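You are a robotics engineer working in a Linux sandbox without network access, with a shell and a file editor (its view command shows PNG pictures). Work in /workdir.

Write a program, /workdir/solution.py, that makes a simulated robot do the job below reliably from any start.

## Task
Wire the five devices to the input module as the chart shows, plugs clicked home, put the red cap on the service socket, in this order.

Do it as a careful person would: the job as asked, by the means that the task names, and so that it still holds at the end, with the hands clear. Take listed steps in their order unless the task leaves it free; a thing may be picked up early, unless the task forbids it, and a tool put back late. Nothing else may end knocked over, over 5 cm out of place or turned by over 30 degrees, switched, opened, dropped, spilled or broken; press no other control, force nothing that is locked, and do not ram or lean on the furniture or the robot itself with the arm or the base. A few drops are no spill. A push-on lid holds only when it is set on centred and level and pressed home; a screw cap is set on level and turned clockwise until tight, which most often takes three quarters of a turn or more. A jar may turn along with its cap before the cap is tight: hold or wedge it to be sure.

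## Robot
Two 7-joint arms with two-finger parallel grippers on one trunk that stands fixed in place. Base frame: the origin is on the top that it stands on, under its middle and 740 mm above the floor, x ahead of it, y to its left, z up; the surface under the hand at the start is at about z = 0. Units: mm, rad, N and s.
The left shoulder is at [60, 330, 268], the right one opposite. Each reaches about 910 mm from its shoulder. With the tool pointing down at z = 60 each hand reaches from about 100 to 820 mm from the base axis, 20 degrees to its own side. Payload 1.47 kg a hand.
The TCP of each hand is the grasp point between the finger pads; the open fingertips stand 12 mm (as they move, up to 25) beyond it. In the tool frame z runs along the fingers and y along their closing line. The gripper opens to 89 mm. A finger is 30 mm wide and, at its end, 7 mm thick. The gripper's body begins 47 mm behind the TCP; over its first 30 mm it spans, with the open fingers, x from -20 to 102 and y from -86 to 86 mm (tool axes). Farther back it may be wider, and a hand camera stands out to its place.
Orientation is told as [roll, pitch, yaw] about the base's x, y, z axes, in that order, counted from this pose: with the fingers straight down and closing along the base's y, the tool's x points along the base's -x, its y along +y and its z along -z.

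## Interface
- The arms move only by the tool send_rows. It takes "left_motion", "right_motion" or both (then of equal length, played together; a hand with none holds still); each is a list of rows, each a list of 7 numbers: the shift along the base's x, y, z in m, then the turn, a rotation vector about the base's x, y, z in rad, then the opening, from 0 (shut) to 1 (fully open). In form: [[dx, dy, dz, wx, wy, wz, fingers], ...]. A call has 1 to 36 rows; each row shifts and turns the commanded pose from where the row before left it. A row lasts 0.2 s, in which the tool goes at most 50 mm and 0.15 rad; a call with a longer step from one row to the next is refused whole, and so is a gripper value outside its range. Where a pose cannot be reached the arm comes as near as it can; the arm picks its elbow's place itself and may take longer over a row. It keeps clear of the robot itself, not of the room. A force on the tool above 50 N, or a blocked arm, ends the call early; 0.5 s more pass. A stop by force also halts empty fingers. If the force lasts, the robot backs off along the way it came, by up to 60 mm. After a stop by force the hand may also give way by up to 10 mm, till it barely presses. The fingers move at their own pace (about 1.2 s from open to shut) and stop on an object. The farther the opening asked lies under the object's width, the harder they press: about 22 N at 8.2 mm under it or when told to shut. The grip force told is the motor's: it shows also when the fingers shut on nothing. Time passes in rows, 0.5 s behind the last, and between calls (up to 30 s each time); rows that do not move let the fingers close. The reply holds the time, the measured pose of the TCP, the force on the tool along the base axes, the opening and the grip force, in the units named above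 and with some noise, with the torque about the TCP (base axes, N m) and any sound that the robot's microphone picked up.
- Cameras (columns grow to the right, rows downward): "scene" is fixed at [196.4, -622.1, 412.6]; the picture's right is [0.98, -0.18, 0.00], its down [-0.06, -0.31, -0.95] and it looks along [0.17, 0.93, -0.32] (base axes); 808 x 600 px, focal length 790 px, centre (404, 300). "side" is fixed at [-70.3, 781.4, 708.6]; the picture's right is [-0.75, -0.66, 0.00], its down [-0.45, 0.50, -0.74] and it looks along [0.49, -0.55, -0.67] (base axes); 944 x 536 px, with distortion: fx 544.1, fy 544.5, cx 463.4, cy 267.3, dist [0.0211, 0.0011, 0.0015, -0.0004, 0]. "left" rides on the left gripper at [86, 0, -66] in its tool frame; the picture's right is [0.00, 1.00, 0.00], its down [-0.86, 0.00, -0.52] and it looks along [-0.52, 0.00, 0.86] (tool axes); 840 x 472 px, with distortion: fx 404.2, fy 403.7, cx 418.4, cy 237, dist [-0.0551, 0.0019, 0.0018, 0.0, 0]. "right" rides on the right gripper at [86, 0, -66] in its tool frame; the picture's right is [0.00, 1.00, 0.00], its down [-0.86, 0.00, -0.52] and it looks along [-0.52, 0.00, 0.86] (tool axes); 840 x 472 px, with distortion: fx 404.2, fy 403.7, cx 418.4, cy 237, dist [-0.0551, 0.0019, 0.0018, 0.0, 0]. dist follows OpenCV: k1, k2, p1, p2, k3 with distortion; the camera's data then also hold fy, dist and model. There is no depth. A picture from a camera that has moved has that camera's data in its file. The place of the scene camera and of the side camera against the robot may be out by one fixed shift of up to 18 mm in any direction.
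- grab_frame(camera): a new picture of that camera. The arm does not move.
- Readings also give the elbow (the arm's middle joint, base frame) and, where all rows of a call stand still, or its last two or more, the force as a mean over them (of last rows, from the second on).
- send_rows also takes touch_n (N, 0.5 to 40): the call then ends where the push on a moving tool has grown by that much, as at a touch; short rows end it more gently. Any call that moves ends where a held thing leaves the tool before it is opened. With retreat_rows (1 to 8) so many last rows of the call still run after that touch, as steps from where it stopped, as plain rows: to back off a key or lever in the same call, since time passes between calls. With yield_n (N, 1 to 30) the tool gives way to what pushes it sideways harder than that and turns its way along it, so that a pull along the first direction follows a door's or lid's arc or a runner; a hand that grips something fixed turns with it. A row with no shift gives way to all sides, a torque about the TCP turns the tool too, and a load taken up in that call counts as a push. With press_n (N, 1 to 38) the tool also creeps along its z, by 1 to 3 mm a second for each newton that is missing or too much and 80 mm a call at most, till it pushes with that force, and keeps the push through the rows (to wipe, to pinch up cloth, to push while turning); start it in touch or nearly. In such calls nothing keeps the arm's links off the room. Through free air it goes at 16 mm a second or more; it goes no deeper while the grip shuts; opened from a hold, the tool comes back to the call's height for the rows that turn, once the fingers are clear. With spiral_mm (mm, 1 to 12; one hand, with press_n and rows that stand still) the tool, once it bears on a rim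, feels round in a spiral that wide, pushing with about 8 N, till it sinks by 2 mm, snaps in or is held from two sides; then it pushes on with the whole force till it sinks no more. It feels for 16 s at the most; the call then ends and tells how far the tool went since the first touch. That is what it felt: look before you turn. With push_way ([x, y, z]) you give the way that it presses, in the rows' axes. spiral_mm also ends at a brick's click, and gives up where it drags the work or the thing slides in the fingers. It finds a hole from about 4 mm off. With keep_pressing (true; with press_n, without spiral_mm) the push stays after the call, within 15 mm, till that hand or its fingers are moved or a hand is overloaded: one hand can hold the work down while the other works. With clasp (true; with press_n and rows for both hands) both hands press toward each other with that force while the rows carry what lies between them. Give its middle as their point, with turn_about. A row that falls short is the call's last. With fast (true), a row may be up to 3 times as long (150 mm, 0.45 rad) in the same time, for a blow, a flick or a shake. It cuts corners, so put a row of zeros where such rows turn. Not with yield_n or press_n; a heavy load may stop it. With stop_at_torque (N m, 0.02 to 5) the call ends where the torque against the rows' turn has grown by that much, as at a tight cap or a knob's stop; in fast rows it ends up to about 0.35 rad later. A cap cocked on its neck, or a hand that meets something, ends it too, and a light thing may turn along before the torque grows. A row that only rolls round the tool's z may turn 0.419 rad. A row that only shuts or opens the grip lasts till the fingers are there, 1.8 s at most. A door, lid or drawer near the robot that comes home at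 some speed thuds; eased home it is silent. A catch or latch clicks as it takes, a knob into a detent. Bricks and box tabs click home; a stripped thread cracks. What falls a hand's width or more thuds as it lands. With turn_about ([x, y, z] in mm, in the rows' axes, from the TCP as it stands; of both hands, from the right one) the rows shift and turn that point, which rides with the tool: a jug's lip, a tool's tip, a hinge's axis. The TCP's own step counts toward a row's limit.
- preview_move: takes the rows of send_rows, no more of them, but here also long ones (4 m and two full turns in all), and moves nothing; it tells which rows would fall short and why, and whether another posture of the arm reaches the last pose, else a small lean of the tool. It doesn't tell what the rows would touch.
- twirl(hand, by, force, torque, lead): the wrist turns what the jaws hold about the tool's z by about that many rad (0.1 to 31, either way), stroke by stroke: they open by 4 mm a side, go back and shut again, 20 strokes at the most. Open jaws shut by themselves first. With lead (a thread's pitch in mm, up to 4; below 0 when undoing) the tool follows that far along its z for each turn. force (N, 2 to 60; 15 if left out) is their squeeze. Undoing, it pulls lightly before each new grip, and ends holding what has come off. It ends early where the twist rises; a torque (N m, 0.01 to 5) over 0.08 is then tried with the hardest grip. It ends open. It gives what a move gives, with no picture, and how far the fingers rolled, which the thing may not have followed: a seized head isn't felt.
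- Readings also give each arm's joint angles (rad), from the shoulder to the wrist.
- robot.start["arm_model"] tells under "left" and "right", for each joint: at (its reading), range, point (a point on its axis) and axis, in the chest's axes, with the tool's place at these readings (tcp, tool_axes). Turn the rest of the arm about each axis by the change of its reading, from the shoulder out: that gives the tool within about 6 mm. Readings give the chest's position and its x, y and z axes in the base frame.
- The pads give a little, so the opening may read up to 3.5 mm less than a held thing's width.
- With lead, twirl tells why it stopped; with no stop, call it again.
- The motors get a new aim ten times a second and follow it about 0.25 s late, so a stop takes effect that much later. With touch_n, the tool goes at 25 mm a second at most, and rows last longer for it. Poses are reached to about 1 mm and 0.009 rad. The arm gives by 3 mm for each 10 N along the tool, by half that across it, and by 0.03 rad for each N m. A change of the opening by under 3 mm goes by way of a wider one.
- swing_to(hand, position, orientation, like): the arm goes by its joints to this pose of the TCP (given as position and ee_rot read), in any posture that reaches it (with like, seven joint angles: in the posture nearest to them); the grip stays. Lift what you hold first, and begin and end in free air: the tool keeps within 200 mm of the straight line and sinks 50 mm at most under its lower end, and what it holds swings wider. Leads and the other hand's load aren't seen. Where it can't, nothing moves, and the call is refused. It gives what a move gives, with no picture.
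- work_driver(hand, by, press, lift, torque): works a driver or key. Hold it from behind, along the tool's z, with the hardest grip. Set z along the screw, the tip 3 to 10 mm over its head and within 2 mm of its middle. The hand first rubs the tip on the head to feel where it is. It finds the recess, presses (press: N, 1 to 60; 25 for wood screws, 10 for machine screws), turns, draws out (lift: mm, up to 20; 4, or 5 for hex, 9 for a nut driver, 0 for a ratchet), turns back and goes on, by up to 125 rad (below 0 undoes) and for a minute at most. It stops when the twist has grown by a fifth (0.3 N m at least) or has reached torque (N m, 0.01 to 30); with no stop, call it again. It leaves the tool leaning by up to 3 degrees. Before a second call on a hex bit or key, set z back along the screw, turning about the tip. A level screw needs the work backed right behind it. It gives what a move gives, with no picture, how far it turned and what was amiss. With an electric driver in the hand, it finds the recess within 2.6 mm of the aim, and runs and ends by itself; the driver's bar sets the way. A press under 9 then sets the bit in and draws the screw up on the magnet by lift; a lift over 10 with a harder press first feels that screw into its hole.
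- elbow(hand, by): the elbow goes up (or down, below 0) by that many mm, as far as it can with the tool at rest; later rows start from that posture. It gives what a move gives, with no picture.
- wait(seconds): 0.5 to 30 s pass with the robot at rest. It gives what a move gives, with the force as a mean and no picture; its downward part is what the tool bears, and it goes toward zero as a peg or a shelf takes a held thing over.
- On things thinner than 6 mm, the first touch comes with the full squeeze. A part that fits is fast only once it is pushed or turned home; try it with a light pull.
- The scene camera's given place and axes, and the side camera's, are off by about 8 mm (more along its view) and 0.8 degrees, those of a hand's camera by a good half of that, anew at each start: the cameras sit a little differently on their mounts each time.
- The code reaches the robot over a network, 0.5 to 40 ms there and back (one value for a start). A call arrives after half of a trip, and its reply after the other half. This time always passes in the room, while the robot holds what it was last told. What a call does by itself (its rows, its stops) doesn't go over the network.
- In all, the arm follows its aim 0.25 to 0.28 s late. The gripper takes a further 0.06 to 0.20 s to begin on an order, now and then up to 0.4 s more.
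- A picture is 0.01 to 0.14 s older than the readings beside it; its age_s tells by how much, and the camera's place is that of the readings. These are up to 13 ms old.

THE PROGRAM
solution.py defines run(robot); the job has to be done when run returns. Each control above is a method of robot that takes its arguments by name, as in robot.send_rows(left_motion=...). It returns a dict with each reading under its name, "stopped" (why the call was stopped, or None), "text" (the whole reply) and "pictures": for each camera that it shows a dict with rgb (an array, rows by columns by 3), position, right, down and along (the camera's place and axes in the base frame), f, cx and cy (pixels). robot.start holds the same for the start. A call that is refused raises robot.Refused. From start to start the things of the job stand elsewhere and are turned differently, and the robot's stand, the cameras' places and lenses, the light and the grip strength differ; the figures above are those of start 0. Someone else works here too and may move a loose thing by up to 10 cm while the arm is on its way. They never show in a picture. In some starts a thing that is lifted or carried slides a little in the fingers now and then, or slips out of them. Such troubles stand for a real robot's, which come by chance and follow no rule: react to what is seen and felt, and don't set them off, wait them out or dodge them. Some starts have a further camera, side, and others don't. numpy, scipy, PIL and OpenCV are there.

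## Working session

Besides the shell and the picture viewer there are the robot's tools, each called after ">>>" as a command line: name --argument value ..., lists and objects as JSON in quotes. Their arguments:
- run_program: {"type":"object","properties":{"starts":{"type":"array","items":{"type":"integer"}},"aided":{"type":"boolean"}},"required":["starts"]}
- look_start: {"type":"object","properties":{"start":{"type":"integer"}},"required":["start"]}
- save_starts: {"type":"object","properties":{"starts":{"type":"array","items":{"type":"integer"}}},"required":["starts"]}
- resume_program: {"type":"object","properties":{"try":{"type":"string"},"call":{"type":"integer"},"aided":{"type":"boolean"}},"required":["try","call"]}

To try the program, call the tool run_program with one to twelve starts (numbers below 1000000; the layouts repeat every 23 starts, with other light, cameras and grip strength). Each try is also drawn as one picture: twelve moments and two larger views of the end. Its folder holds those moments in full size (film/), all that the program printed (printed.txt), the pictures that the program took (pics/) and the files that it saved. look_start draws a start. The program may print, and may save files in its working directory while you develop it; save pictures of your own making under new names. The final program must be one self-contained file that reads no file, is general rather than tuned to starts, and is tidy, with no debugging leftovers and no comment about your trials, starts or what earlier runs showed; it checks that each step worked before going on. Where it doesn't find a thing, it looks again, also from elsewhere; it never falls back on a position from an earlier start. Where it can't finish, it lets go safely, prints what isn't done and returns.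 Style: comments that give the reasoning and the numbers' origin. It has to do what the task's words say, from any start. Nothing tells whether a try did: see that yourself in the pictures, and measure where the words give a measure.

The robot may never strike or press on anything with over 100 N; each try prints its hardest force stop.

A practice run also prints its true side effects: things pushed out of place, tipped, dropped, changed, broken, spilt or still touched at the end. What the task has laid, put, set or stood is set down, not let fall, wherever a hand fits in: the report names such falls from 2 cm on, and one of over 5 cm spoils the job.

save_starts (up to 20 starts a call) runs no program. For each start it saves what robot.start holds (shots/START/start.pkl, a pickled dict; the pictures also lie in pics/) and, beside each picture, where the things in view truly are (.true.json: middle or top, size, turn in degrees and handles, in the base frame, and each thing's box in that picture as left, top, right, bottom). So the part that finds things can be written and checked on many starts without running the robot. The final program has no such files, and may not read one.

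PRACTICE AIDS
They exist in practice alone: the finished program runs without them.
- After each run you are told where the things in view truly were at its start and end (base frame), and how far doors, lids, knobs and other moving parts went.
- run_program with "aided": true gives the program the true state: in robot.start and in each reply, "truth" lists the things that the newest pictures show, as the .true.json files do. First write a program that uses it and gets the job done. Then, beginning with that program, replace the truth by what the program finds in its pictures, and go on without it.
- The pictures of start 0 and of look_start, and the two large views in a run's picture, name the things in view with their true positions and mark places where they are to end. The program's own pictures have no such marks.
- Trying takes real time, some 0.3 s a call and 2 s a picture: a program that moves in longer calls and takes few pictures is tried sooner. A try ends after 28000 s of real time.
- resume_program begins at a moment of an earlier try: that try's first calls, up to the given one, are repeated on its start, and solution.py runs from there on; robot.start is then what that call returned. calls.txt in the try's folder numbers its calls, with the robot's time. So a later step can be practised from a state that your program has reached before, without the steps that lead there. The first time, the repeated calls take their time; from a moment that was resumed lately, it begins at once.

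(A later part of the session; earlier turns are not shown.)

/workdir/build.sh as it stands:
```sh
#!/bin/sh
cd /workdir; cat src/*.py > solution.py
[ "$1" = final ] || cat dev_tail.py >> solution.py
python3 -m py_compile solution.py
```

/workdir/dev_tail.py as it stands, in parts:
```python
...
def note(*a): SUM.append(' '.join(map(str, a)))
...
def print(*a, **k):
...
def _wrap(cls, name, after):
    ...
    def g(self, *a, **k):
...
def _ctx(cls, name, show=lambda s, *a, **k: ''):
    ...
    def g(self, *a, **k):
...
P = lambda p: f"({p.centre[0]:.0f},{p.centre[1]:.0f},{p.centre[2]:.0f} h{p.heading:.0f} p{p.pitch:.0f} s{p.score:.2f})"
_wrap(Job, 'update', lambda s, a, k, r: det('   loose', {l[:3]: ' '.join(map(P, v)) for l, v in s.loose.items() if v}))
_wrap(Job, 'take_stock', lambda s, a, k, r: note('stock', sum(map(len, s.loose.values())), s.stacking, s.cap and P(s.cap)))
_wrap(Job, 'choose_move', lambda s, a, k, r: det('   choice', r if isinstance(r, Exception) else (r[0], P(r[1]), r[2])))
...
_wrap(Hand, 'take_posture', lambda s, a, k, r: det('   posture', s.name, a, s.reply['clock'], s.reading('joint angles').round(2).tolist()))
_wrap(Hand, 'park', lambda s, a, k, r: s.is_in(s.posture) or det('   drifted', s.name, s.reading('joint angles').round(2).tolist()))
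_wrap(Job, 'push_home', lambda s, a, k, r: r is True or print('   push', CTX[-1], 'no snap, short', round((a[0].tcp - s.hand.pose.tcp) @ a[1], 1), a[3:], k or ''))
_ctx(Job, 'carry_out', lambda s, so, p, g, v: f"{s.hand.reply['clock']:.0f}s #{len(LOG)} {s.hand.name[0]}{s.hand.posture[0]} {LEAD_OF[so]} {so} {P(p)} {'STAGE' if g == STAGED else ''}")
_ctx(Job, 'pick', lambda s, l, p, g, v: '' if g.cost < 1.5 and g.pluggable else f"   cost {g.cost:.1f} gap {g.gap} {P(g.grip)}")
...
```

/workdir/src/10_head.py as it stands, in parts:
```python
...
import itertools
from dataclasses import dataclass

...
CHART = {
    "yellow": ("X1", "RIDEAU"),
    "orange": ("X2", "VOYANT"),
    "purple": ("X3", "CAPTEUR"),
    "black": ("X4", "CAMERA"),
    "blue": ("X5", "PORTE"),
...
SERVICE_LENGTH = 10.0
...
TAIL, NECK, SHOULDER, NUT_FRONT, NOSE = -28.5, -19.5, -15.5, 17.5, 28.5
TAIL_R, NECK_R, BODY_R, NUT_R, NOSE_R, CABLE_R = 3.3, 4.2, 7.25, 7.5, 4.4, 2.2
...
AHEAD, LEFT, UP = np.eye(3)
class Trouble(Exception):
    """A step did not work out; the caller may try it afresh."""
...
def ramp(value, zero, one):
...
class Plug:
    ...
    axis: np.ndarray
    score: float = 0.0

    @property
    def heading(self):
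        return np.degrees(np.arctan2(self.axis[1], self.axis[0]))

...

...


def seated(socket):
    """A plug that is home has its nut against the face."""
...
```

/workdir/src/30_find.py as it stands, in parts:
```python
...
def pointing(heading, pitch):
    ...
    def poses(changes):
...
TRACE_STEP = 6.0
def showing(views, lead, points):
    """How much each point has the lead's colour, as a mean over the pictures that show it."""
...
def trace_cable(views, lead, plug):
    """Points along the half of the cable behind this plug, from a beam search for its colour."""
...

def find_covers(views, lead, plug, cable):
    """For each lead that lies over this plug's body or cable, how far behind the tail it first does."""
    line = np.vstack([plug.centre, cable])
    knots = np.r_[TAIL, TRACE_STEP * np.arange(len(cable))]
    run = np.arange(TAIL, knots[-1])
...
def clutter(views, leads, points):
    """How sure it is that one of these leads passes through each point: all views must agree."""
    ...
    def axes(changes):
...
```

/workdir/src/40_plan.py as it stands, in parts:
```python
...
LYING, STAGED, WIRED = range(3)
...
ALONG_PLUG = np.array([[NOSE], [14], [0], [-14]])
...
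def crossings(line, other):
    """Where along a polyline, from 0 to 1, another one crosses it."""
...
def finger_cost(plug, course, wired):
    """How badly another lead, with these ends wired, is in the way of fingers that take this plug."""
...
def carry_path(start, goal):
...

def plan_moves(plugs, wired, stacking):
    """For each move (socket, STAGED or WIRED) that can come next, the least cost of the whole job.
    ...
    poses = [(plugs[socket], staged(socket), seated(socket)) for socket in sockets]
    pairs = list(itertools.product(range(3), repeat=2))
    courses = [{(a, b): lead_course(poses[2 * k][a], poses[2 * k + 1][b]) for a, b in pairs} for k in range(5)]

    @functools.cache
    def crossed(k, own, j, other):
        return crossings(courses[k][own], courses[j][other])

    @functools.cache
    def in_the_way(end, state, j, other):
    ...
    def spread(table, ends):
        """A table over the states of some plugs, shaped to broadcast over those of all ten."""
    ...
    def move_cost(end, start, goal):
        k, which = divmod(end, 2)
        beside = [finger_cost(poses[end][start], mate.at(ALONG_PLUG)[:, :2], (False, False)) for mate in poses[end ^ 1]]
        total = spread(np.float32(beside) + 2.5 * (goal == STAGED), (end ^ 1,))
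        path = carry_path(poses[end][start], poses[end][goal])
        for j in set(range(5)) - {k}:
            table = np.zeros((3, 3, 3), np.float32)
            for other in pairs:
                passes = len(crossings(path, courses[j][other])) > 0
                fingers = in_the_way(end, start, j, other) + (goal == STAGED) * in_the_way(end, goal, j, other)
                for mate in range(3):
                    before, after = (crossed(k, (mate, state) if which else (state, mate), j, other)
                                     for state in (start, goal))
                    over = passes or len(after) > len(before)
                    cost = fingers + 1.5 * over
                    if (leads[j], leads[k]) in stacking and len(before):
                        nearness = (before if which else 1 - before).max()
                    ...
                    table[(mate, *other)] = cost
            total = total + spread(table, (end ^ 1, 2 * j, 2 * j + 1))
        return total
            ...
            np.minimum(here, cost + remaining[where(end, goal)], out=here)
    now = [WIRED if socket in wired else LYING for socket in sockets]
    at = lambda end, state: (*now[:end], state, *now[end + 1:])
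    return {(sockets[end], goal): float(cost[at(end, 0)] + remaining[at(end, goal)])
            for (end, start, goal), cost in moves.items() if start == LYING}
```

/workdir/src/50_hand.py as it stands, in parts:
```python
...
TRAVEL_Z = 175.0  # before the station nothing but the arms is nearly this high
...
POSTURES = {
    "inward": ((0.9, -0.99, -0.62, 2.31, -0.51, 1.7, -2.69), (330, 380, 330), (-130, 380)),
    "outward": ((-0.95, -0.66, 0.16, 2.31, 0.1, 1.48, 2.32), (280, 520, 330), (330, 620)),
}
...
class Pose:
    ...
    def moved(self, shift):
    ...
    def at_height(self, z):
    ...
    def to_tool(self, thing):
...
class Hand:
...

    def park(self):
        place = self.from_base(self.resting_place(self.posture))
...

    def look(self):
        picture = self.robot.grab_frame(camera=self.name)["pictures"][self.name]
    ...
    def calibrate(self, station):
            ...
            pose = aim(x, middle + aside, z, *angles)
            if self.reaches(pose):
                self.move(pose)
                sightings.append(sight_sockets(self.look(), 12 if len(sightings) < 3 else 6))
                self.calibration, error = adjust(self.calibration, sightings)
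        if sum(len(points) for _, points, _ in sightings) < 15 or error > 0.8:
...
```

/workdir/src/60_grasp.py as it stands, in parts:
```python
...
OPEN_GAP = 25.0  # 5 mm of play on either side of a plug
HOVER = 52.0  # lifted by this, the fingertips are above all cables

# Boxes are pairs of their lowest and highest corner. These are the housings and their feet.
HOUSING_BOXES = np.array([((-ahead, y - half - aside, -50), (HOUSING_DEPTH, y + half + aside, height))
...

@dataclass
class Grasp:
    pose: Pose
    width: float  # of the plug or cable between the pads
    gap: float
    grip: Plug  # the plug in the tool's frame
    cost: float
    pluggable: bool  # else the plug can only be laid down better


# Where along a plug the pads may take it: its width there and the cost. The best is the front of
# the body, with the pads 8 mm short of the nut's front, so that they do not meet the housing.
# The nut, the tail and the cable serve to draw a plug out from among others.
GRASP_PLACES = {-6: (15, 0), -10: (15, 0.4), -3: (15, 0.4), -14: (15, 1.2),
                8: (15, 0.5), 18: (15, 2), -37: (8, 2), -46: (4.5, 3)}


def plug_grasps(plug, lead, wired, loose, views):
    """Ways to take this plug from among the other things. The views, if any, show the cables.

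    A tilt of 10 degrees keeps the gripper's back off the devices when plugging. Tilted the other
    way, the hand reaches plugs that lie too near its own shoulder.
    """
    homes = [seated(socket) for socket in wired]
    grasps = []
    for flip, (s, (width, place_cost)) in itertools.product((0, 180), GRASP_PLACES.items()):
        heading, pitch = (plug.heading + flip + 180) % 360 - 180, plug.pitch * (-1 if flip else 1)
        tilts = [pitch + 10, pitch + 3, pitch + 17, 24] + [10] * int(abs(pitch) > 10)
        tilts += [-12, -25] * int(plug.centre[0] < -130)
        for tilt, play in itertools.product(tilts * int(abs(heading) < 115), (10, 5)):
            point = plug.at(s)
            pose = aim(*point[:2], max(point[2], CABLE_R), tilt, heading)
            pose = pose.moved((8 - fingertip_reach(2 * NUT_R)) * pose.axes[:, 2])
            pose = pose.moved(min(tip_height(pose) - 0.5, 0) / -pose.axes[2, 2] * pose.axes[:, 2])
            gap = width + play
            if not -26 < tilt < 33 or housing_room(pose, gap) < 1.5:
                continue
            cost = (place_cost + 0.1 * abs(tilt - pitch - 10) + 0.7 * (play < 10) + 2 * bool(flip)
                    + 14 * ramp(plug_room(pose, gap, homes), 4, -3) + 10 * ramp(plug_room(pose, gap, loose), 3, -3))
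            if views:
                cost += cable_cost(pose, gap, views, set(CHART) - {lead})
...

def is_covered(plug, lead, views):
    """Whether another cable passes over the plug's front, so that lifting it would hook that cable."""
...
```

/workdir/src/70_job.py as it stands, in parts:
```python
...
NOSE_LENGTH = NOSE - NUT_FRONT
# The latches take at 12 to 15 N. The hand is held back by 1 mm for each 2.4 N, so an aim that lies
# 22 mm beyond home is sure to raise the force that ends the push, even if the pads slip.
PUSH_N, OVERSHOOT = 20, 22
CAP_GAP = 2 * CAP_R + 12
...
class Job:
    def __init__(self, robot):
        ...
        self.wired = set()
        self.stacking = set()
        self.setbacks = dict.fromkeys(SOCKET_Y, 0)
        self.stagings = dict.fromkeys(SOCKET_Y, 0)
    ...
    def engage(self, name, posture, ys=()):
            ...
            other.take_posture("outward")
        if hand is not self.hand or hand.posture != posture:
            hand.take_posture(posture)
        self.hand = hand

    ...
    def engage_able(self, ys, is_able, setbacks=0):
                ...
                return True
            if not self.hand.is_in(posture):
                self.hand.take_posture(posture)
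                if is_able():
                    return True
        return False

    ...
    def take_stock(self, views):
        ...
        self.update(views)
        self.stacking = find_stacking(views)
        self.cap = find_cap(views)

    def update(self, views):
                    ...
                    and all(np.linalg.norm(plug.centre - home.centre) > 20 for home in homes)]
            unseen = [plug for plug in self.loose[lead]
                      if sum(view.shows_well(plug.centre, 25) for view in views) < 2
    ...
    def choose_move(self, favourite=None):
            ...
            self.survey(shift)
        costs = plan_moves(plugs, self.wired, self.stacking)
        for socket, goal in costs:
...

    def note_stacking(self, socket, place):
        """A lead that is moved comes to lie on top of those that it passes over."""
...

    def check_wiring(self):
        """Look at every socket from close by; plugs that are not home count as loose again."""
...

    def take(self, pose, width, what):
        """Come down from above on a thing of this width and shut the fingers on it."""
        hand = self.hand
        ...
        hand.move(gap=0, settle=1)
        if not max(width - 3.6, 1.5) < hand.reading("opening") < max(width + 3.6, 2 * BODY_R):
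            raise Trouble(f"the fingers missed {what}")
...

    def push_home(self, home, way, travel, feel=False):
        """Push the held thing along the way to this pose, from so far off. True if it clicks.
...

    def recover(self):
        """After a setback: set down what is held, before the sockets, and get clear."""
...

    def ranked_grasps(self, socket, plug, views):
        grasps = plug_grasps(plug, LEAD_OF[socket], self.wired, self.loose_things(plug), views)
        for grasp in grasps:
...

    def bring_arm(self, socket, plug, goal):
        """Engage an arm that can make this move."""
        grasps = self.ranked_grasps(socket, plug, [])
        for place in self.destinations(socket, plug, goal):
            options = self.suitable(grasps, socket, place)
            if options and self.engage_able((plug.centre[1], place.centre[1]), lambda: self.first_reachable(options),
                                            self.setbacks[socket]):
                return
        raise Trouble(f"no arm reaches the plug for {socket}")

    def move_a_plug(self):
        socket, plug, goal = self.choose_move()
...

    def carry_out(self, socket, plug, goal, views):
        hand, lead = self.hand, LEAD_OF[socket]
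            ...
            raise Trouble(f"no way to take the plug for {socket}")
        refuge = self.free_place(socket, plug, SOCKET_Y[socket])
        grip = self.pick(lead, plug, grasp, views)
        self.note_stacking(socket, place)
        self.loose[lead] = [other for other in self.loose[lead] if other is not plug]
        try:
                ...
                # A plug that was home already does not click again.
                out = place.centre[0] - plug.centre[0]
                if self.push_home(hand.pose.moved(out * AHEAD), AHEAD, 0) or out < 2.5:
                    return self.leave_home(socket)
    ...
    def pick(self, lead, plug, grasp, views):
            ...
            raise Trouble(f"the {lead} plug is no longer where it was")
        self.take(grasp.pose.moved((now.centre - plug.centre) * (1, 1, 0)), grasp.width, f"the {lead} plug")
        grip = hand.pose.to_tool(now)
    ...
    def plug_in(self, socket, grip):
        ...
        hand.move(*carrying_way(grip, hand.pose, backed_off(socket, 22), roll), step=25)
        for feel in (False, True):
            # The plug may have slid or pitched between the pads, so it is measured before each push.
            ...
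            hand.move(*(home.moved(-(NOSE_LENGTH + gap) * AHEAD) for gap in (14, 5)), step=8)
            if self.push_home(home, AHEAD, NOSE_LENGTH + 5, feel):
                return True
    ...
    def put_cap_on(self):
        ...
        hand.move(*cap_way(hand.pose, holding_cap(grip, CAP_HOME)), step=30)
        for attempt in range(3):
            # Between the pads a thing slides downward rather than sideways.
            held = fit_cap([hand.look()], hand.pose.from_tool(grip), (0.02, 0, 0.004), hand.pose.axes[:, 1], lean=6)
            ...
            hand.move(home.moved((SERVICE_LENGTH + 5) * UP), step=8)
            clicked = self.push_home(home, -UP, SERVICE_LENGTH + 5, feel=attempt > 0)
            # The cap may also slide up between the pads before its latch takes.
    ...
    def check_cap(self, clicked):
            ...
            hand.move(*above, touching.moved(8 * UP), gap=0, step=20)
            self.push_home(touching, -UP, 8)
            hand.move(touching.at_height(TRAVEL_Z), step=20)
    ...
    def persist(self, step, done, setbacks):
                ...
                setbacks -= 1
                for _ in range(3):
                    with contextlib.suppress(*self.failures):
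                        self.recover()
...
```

View /workdir/v/a.png

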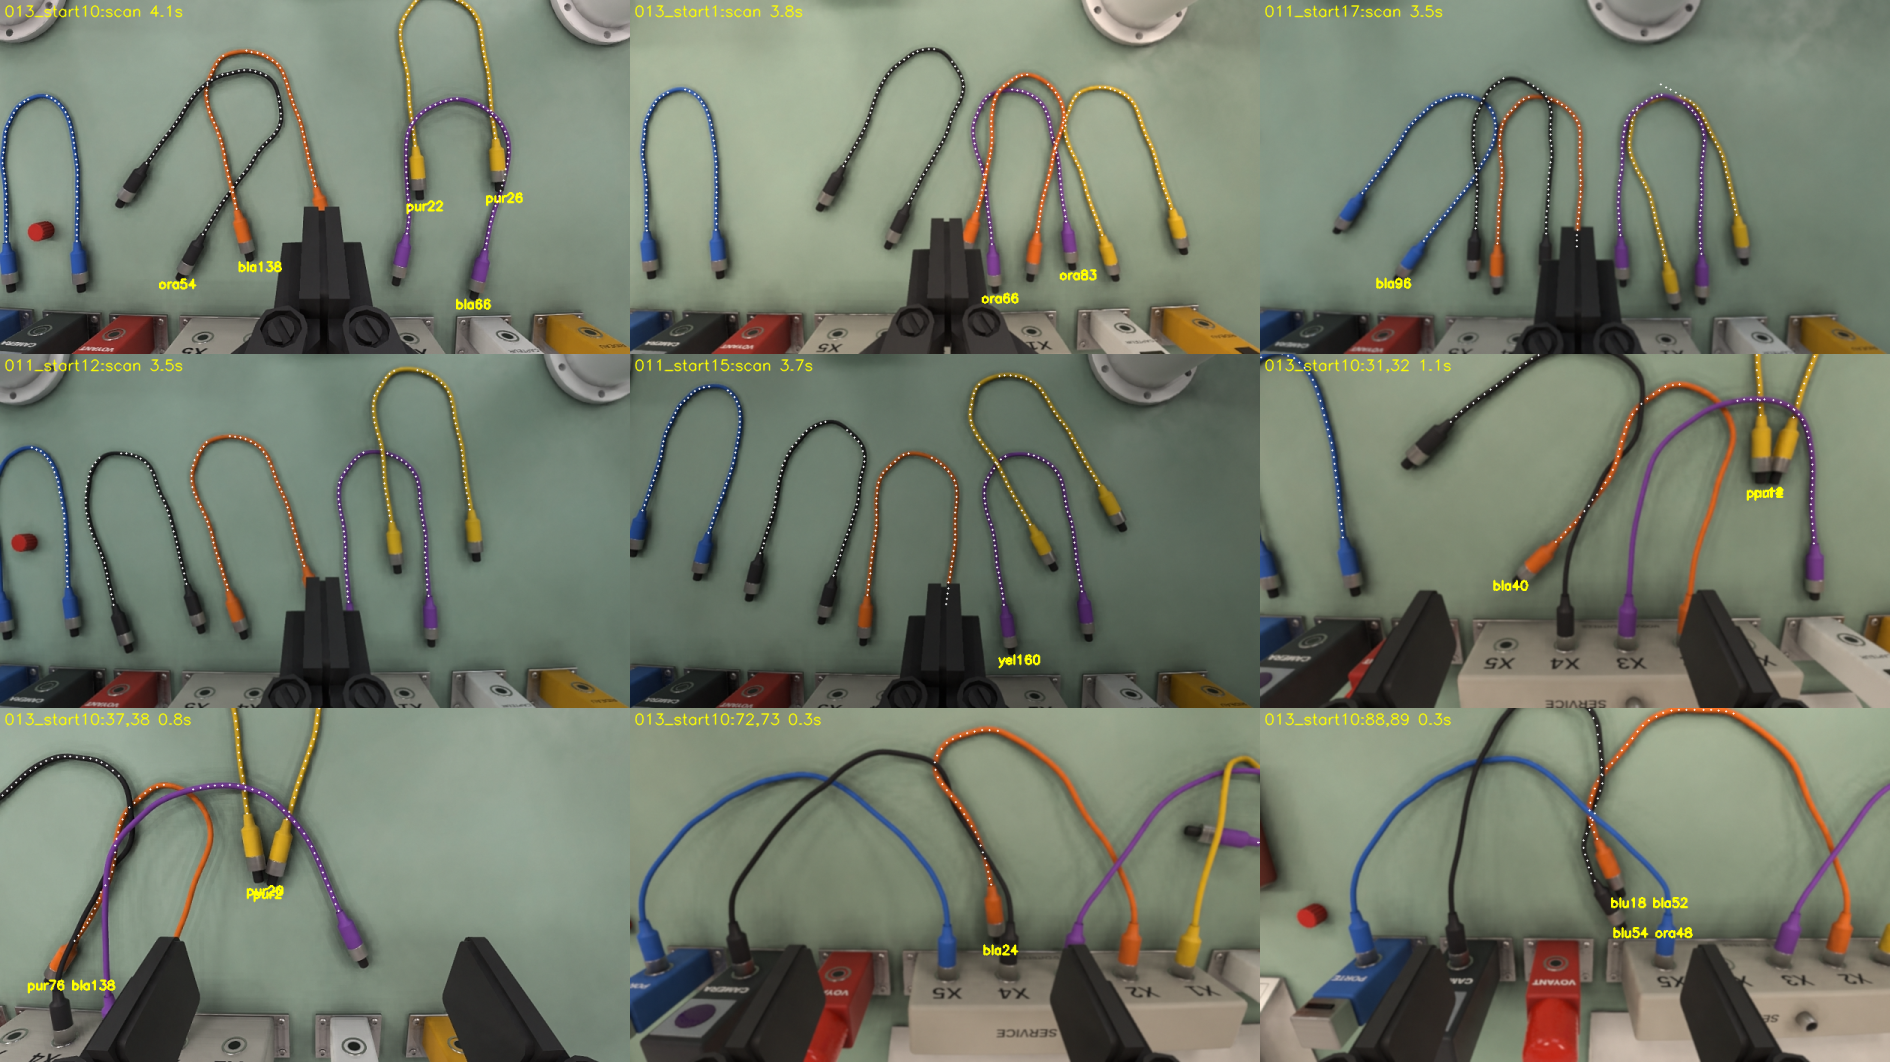

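```bash
cd /workdir && python3 - <<'EOF'
def sub(f,a,b):
    s=open(f).read(); assert s.count(a)==1,(f,a,s.count(a)); open(f,'w').write(s.replace(a,b))
def between(f,a,b,new):
    s=open(f).read(); i=s.index(a); j=s.index(b,i); open(f,'w').write(s[:i]+new+s[j:])
H='src/10_head.py';F='src/30_find.py';P='src/40_plan.py';A='src/50_hand.py';G='src/60_grasp.py';J='src/70_job.py'
sub(H,'from dataclasses import dataclass','from dataclasses import dataclass, field')
sub(H,'''    score: float = 0.0
''','''    score: float = 0.0
    cable: np.ndarray = None  # points along the cable behind it
    covers: dict = field(default_factory=dict)  # leads that lie over it: how far behind its tail
''')
sub(F,'def find_covers(views, lead, plug, cable):','def find_covers(views, lead, plug):')
sub(F,'''    line = np.vstack([plug.centre, cable])
    knots = np.r_[TAIL, TRACE_STEP * np.arange(len(cable))]''','''    line = np.vstack([plug.centre, plug.cable])
    knots = np.r_[TAIL, TRACE_STEP * np.arange(len(plug.cable))]''')
# planner
sub(P,'def plan_moves(plugs, wired, stacking):','def plan_moves(plugs, wired):')
sub(P,'''    pairs = list(itertools.product(range(3), repeat=2))
''','''    now = [WIRED if socket in wired else LYING for socket in sockets]
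    pairs = list(itertools.product(range(3), repeat=2))
''')
sub(P,'''    now = [WIRED if socket in wired else LYING for socket in sockets]
    at = lambda''','''    at = lambda''')
sub(P,'''    def crossed(k, own, j, other):
        return crossings(courses[k][own], courses[j][other])
''','''    def crossed(end, state, mate, j, other):
        """Where lead j crosses this end's lead, from 0 at this end to 1 at its mate."""
        k, second = divmod(end, 2)
        own = courses[k][mate, state][::-1] if second else courses[k][state, mate]
        return crossings(own, courses[j][other])

    def burial(end, mate, j, other):
        """How near its plug lead j lies over an end that has not been moved, from 0 (not at all) to 1."""
        covers, at_present = poses[end][LYING].covers, (now[2 * j], now[2 * j + 1])
        nearness = lambda mate, other: ramp(crossed(end, LYING, mate, j, other).min(initial=1), 0.6, 0.1)
        if other == at_present:
            return ramp(covers.get(leads[j], np.inf), 220, 20)
        # What is moved comes to lie on top, unless this end is on top of it already.
        return nearness(mate, other) * (leads[j] in covers or nearness(now[end ^ 1], at_present) == 0)
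''')
between(P,'        k, which = divmod(end, 2)\n        beside','            total = total + spread(table','''        beside = [finger_cost(poses[end][start], mate.at(ALONG_PLUG)[:, :2], (False, False)) for mate in poses[end ^ 1]]
        total = spread(np.float32(beside) + 2.5 * (goal == STAGED), (end ^ 1,))
        path = carry_path(poses[end][start], poses[end][goal])
        for j in set(range(5)) - {end // 2}:
            table = np.zeros((3, 3, 3), np.float32)
            for other in pairs:
                passes = len(crossings(path, courses[j][other])) > 0
                fingers = in_the_way(end, start, j, other) + (goal == STAGED) * in_the_way(end, goal, j, other)
                for mate in range(3):
                    over = passes or len(crossed(end, goal, mate, j, other)) > len(crossed(end, start, mate, j, other))
                    buried = burial(end, mate, j, other) * (start == LYING)
                    twists, drags = 7 * over * np.sqrt(buried), 3 * buried ** 2 * (other != (WIRED, WIRED))
                    table[(mate, *other)] = fingers + 1.5 * over + twists + drags
''')
# hand
between(A,'    def park(self)','    def look(self)','''    def swing(self, posture):
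        self.reply = self.robot.swing_to(hand=self.name, position=self.resting_place(posture).tcp.tolist(),
                                         orientation=[0, 0, 0], like=list(POSTURES[posture][0]))

    def park(self):
        place = self.from_base(self.resting_place(self.posture))
        if np.linalg.norm(self.pose.tcp - place.tcp) > 20:
            try:
                self.travel(place, settle=0)
            except OutOfReach:
                # A swing may stray by 200 mm and sink by 50, so it starts above the tallest device.
                with contextlib.suppress(OutOfReach):
                    self.move(self.pose.at_height(place.tcp[2]), settle=0)
                self.swing(self.posture)

    def take_posture(self, posture):
        """Park with this posture's very joint angles; the elbow drifts in use, up to the joints' ends."""
        self.park()
        if np.abs(self.reading("joint angles") - POSTURES[posture][0]).max() > 0.25:
            self.swing(posture)

''')
sub(A,'''            if self.reaches(pose):
                self.move(pose)
                sightings''','''            if self.reaches(pose):
                with contextlib.suppress(OutOfReach):
                    self.move(pose)
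                sightings''')
# grasps
between(G,'@dataclass\nclass Grasp','def is_covered','''@dataclass
class Grasp:
    pose: Pose
    gap: float
    cost: float
    grip: Plug = None  # the plug in the tool's frame
    pluggable: bool = False  # else the plug can only be laid down better
    pull: np.ndarray = None  # for a grasp on the cable: the shift that draws the plug clear


# Where along a plug the pads may take it, and the cost. The best is the front of the body, with
# the pads 8 mm short of the nut's front, so that they do not meet the housing.
GRASP_PLACES = {-6: 0, -10: 0.4, -3: 0.4, -14: 1.2, 8: 0.5, 18: 2}


def over_thing(point, tilt, heading, depth):
    """The pose with the fingertips so far beyond this point, or as near to that as the table allows."""
    pose = aim(*point, tilt, heading)
    pose = pose.moved((depth - fingertip_reach(2 * NUT_R)) * pose.axes[:, 2])
    return pose.moved(min(tip_height(pose), 0) / -pose.axes[2, 2] * pose.axes[:, 2])


def shoulder_tilts(point):
    """Tilted with its wrist ahead, the hand reaches what lies too near its own shoulder."""
    return [-12, -25] if point[0] < -130 else []


def crowding(pose, gap, wired, loose):
    """The cost of fingers that meet a wired plug or a loose one."""
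    return (14 * ramp(plug_room(pose, gap, [seated(socket) for socket in wired]), 4, -3)
            + 10 * ramp(plug_room(pose, gap, loose), 3, -3))


def plug_grasps(plug, lead, wired, loose, views):
    """Ways to take this plug from among the other things. The views, if any, show the cables."""
    grasps = []
    for flip, s, gap in itertools.product((0, 180), GRASP_PLACES, (OPEN_GAP, 20.0)):
        heading, pitch = (plug.heading + flip + 180) % 360 - 180, plug.pitch * (-1 if flip else 1)
        if abs(heading) > 115:
            continue
        # A tilt of 10 degrees to the plug keeps the gripper's back off the devices when plugging.
        for tilt in [pitch + 10, pitch + 3, pitch + 17, 24] + [10] * int(abs(pitch) > 10) + shoulder_tilts(plug.centre):
            pose = over_thing(plug.at(s), tilt, heading, 7.5)
            if not -26 < tilt < 33 or housing_room(pose, gap) < 1.5:
                continue
            cost = (GRASP_PLACES[s] + 0.1 * abs(tilt - pitch - 10) + 0.7 * (gap < OPEN_GAP) + 2 * bool(flip)
                    + crowding(pose, gap, wired, loose) + cable_cost(pose, gap, views, set(CHART) - {lead}))
            grasps.append(Grasp(pose, gap, cost, pose.to_tool(plug), s < 0 < tilt - pitch < 25 and not flip))
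    return grasps


def cable_grasps(plug, lead, wired, loose, views):
    """Ways to draw a plug out backward, by its cable, from under or among other leads."""
    gap, others, grasps = 16.0, set(CHART) - {lead}, []
    cover = max((run for run in plug.covers.values() if run < NEAR_COVER), default=TAIL)
    length = max(cover + NOSE - TAIL + 8, 55)
    for k in range(3, 22, 2):
        point, way = plug.cable[k], plug.cable[k + 2] - plug.cable[k - 2]
        heading = np.degrees(np.arctan2(way[1], way[0]))
        if point[2] > 24 or showing(views, lead, plug.cable[None, k - 2:k + 3]).mean() < 0.6:
            continue
        for tilt in [0, 12] + shoulder_tilts(point - length * AHEAD):
            pose = over_thing(point, tilt, (heading + 90) % 180 - 90, 40)
            if housing_room(pose, gap) < 3 or (tilt < 0 and point[0] > -110):
                continue
            # The pads close on all that is between them, and they have to be behind the cover.
            cost = (0.1 * k + 0.06 * abs(tilt) + 6 * (k * TRACE_STEP < cover + 22) + crowding(pose, gap, wired, loose)
                    + cable_cost(pose, gap, views, others, between=25))
            for veer in (0, -30, 30, -60, 60):
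                pull = length * pointing(heading + veer, 0)
                swept = point + np.linspace(0.3, 1, 12)[:, None, None] * pull + np.arange(6.0, 42, 3)[:, None] * UP
                ploughing = clutter(views, others, swept).max() + crowding(pose.moved(pull), gap, wired, loose) / 4
                if pull[0] < 0:
                    grasps.append(Grasp(pose, gap, cost + abs(veer) / 40 + 2 * ploughing, pull=pull))
    return grasps


def cable_cost(pose, gap, views, leads, between=1.5):
    """About 3 for each cable that the fingers would come down on, and so much for one between them."""
    if not views:
        return 0
    tip, half, cost = fingertip_reach(gap), gap / 2, 0
    for weight, across in ((3, (half, half + 10)), (3, (-half - 10, -half)), (between, (-half, half))):
        sole = pose.tcp + box_points((-16, 16), across, (tip, tip), 2)[::2] @ pose.axes.T
        columns = sole[:, None] + np.arange(1.0, 48, 3)[:, None] * UP
        # A cable along the whole finger covers 32 x 4.4 mm, which is 35 of these columns.
        cost += weight * min(clutter(views, leads, columns).max(1).sum() / 35, 1.5)
    return cost


''')
sub(G,'''HOVER = 52.0  # lifted by this, the fingertips are above all cables
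''','''HOVER = 52.0  # lifted by this, the fingertips are above all cables
NEAR_COVER = 70.0  # a lead that crosses farther behind a plug leaves it slack enough to pass over
''')
# job
sub(J,'''        self.stacking = set()
''','')
sub(J,'''        self.stacking = find_stacking(views)
''','')
sub(J,'plan_moves(plugs, self.wired, self.stacking)','plan_moves(plugs, self.wired)')
sub(J,'''        if hand is not self.hand or hand.posture != posture:
            hand.take_posture(posture)
''','''        hand.take_posture(posture)
''')
sub(J,'''            if not self.hand.is_in(posture):
                self.hand.take_posture(posture)
                if is_able():
                    return True
''','')
sub(J,'''            unseen = [plug for plug in self.loose[lead]''','''            for plug in seen[:2 - len(homes)]:
                plug.cable = trace_cable(views, lead, plug)
                plug.covers = find_covers(views, lead, plug)
            unseen = [plug for plug in self.loose[lead]''')
between(J,'    def note_stacking','    def check_wiring','')
sub(J,'''    def take(self, pose, width, what):
        """Come down from above on a thing of this width and shut the fingers on it."""''','''    def take(self, pose, width, what):
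        """Come down from above on a thing of this width and shut the fingers on it, and on nothing else."""''')
sub(J,'''        if not max(width - 3.6, 1.5) < hand.reading("opening") < max(width + 3.6, 2 * BODY_R):''','''        if not width - 2 < hand.reading("opening") < width + 2.5:''')
between(J,'    def push_home','    def recover','''    def push_home(self, way):
        """Push along the way, feeling round in a spiral if stopped at the mouth. True if it clicks."""
        push_way = (self.hand.to_base @ way).tolist()
        return heard(self.hand.move(press_n=PUSH_N, spiral_mm=5, push_way=push_way), "snap")

''')
sub(J,'''# The latches take at 12 to 15 N. The hand is held back by 1 mm for each 2.4 N, so an aim that lies
# 22 mm beyond home is sure to raise the force that ends the push, even if the pads slip.
PUSH_N, OVERSHOOT = 20, 22''','''PUSH_N = 20  # the latches take at 12 to 15 N''')
sub(J,'''    def ranked_grasps(self, socket, plug, views):
        grasps = plug_grasps(plug,''','''    def ranked(self, find_grasps, socket, plug, views):
        grasps = find_grasps(plug,''')
between(J,'    def bring_arm','    def move_a_plug','''    def bring_arm(self, socket, plug, goal):
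        """Engage an arm that can make this move, or else one that can look at the plug."""
        grasps, setbacks = self.ranked(plug_grasps, socket, plug, []), self.setbacks[socket]
        for place in self.destinations(socket, plug, goal):
            options = self.suitable(grasps, socket, place)
            ys = (plug.centre[1], place.centre[1])
            if options and self.engage_able(ys, lambda: self.first_reachable(options), setbacks):
                return
        self.engage_able((plug.centre[1],), lambda: True, setbacks)

''')
between(J,'    def carry_out','        refuge =','''    def draw_out(self, socket, plug, views, worth):
        """Draw the plug out backward by its cable, if that costs less than it is worth. True if done."""
        hand, lead = self.hand, LEAD_OF[socket]
        worth -= 2.5 + 2 * self.stagings[socket]
        if worth < 0 or plug.cable is None:
            return False
        for grasp in self.ranked(cable_grasps, socket, plug, views):
            if grasp.cost > worth:
                break
            if hand.reaches(grasp.pose.at_height(TRAVEL_Z), grasp.pose, grasp.pose.moved(grasp.pull)):
                hand.travel(grasp.pose.moved(HOVER * UP), gap=grasp.gap)
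                self.take(grasp.pose, 2 * CABLE_R, f"the {lead} cable")
                self.stagings[socket] += 1
                # A pull of 5 N means that the plug is caught or the cable taut, and pops nothing yet.
                start = hand.pose
                with contextlib.suppress(OutOfReach):
                    hand.move(start.moved(grasp.pull / 5 + 10 * UP), start.moved(grasp.pull + 10 * UP),
                              step=8, settle=0, touch_n=5)
                plug.centre = plug.centre + (hand.pose.tcp - start.tcp) * (1, 1, 0)
                plug.cable, plug.covers = None, {}
                self.put_down(hand.pose.at_height(start.tcp[2]))
                return True
        return False

    def carry_out(self, socket, plug, goal, views):
        hand, lead = self.hand, LEAD_OF[socket]
        grasps = self.ranked(plug_grasps, socket, plug, views)
        for place in self.destinations(socket, plug, goal):
            grasp = self.first_reachable(self.suitable(grasps, socket, place))
            if grasp:
                break
        path, courses = carry_path(plug, place), self.courses()
        twists = any(run < NEAR_COVER and len(crossings(path, courses[other])) for other, run in plug.covers.items())
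        if self.draw_out(socket, plug, views, grasp.cost + 7 * twists if grasp else 30):
            return
        if not grasp:
            raise Trouble(f"no way to take the plug for {socket}")
''')
sub(J,'''        self.note_stacking(socket, place)
''','')
sub(J,'''                out = place.centre[0] - plug.centre[0]
                if self.push_home(hand.pose.moved(out * AHEAD), AHEAD, 0) or out < 2.5:''','''                if self.push_home(AHEAD) or place.centre[0] - plug.centre[0] < 2.5:''')
sub(J,'grasp.width, f"the {lead} plug")','2 * NUT_R, f"the {lead} plug")')
sub(J,'        for feel in (False, True):','        for _ in range(2):')
sub(J,'self.push_home(home, AHEAD, NOSE_LENGTH + 5, feel)','self.push_home(AHEAD)')
sub(J,'''        for attempt in range(3):
            # Between the pads a thing''','''        for _ in range(3):
            # Between the pads a thing''')
sub(J,'self.push_home(home, -UP, SERVICE_LENGTH + 5, feel=attempt > 0)','self.push_home(-UP)')
sub(J,'self.push_home(touching, -UP, 8)','hand.move(press_n=PUSH_N, settle=12)')
D='dev_tail.py'
sub(D,"s.stacking, ","[(l[:3], round(p.centre[1]), {k[:3]: round(v) for k, v in p.covers.items()}) for l in s.loose for p in s.loose[l] if p.covers], ")
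between(D,"_wrap(Hand, 'park'","_ctx(Job, 'carry_out'","""_wrap(Job, 'push_home', lambda s, a, k, r: r is True or print('   push', CTX[-1], 'no snap', s.hand.pose.tcp))
_wrap(Job, 'draw_out', lambda s, a, k, r: r is False or note('   DRAW worth', round(a[3], 1), '->', P(a[1]), r if r is not True else ''))
_ctx(Job, 'draw_out')
""")
sub(D,"{'STAGE' if g == STAGED else ''}","{'STAGE' if g == STAGED else ''} {' '.join(k[:3] + str(round(d)) for k, d in p.covers.items())}")
EOF
python3 chk.py; ./build.sh; cat > t_dry.py <<'EOF'
# offline: planner and grasp choice on logged pictures
import sys,time
from t_trace import *
class R:
    start={};Refused=KeyError
def job(V,wired=()):
    j=Job(R);j.wired=set(wired);j.update(V);return j
for run in sys.argv[1:]:
    j=job(getviews(run,'scan'));plugs=j.assignment()
    if not plugs: print(run,'missing');continue
    t=time.time();c=plan_moves(plugs,set());print(run,round(time.time()-t,1),'s',[(s,g,round(v,1)) for (s,g),v in sorted(c.items(),key=lambda x:x[1])[:4]])
for idx,wired,lead in (([31,32],('X2','X3','X4'),'orange'),([37,38],('X2','X3','X4'),'yellow'),([72,73],('X2','X3','X4','X5','PORTE','CAMERA','X1','RIDEAU'),'orange')):
    V=getviews('013_start10',idx);j=job(V,wired)
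    for p in j.loose[lead]:
        t=time.time();G=j.ranked(plug_grasps,CHART[lead][1],p,V);t1=time.time();C=j.ranked(cable_grasps,CHART[lead][1],p,V)
        print(idx,p.centre.round(),p.covers,'direct',[round(g.cost,1) for g in G[:2]],round(t1-t,1),'s draw',[(round(g.cost,1),g.pose.tcp.round().tolist(),g.pull.round().tolist()) for g in C[:2]],round(time.time()-t1,1))
EOF
python3 t_dry.py 013_start10 013_start1 011_start17 011_start15 011_start13
```

```text
undefined set()
unused set()
attr? set()
long [] 1709
013_start10 1.4 s [('X2', 2, 20.9), ('VOYANT', 2, 20.9), ('PORTE', 2, 22.2), ('CAPTEUR', 2, 22.7)]
013_start1 1.5 s [('RIDEAU', 2, 10.5), ('X4', 2, 10.5), ('X5', 2, 10.5), ('PORTE', 2, 10.5)]
011_start17 1.5 s [('RIDEAU', 2, 35.8), ('PORTE', 2, 35.8), ('X2', 2, 35.8), ('X1', 2, 36.4)]
011_start15 1.5 s [('RIDEAU', 2, 17.9), ('X2', 1, 17.9), ('VOYANT', 2, 17.9), ('PORTE', 2, 17.9)]
011_start13 1.5 s [('X1', 2, 23.2), ('RIDEAU', 2, 23.2), ('X2', 2, 23.2), ('PORTE', 2, 23.2)]
[31, 32] [-60. -77.  10.] {'black': np.float64(40.0)} direct [np.float64(15.6), np.float64(15.8)] 0.9 s draw [(np.float64(23.7), [-135.0, -14.0, 28.0], [-95.0, 45.0, 0.0]), (np.float64(24.1), [-142.0, -11.0, 24.0], [-95.0, 45.0, 0.0])] 1.5
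[37, 38] [-160.  116.    9.] {'purple': np.float64(20.0)} direct [np.float64(10.5), np.float64(10.6)] 1.4 s draw [(np.float64(2.0), [-230.0, 108.0, 24.0], [-84.0, -11.0, 0.0]), (np.float64(2.1), [-225.0, 108.0, 27.0], [-84.0, -11.0, 0.0])] 1.0
[37, 38] [-156.  137.    9.] {'purple': np.float64(2.5)} direct [np.float64(13.2), np.float64(13.4)] 1.5 s draw [(np.float64(1.1), [-212.0, 154.0, 24.0], [-64.0, 21.0, 0.0]), (np.float64(1.2), [-223.0, 158.0, 24.0], [-64.0, 23.0, 0.0])] 1.0
[72, 73] [-39. -57.   8.] {'black': np.float64(24.0)} direct [np.float64(16.6), np.float64(16.8)] 0.9 s draw [(np.float64(11.3), [-137.0, -93.0, 24.0], [-88.0, -13.0, 0.0]), (np.float64(11.6), [-129.0, -87.0, 28.0], [-88.0, -13.0, 0.0])] 1.4
```

```bash
cd /workdir && ls && ./build.sh && python3 chk.py; wc -l src/*.py dev_tail.py
```

```text
__pycache__
aided.py
ba0.py
build.sh
cal006.pkl
chk.py
col.py
det.sh
dev_tail.py
e1.py
e2.py
exp1.py
exp2.py
exp3.py
held.pkl
kin.py
lib0.py
m2.py
mont.py
pics
pp.py
runs
shots
show.py
solution.py
src
src_011
start0
t_cal.py
t_cap.py
t_clear.py
t_cov.py
t_dry.py
t_h.py
t_h2.py
t_held.py
t_held0.py
t_map.py
t_plan.py
t_plug.py
t_plug2.py
t_prof.py
t_st.py
t_trace.py
v
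undefined set()
unused set()
attr? set()
long [] 1709
  106 src/10_head.py
  248 src/20_view.py
  272 src/30_find.py
  124 src/40_plan.py
  199 src/50_hand.py
  213 src/60_grasp.py
  546 src/70_job.py
   76 dev_tail.py
 1784 total
```

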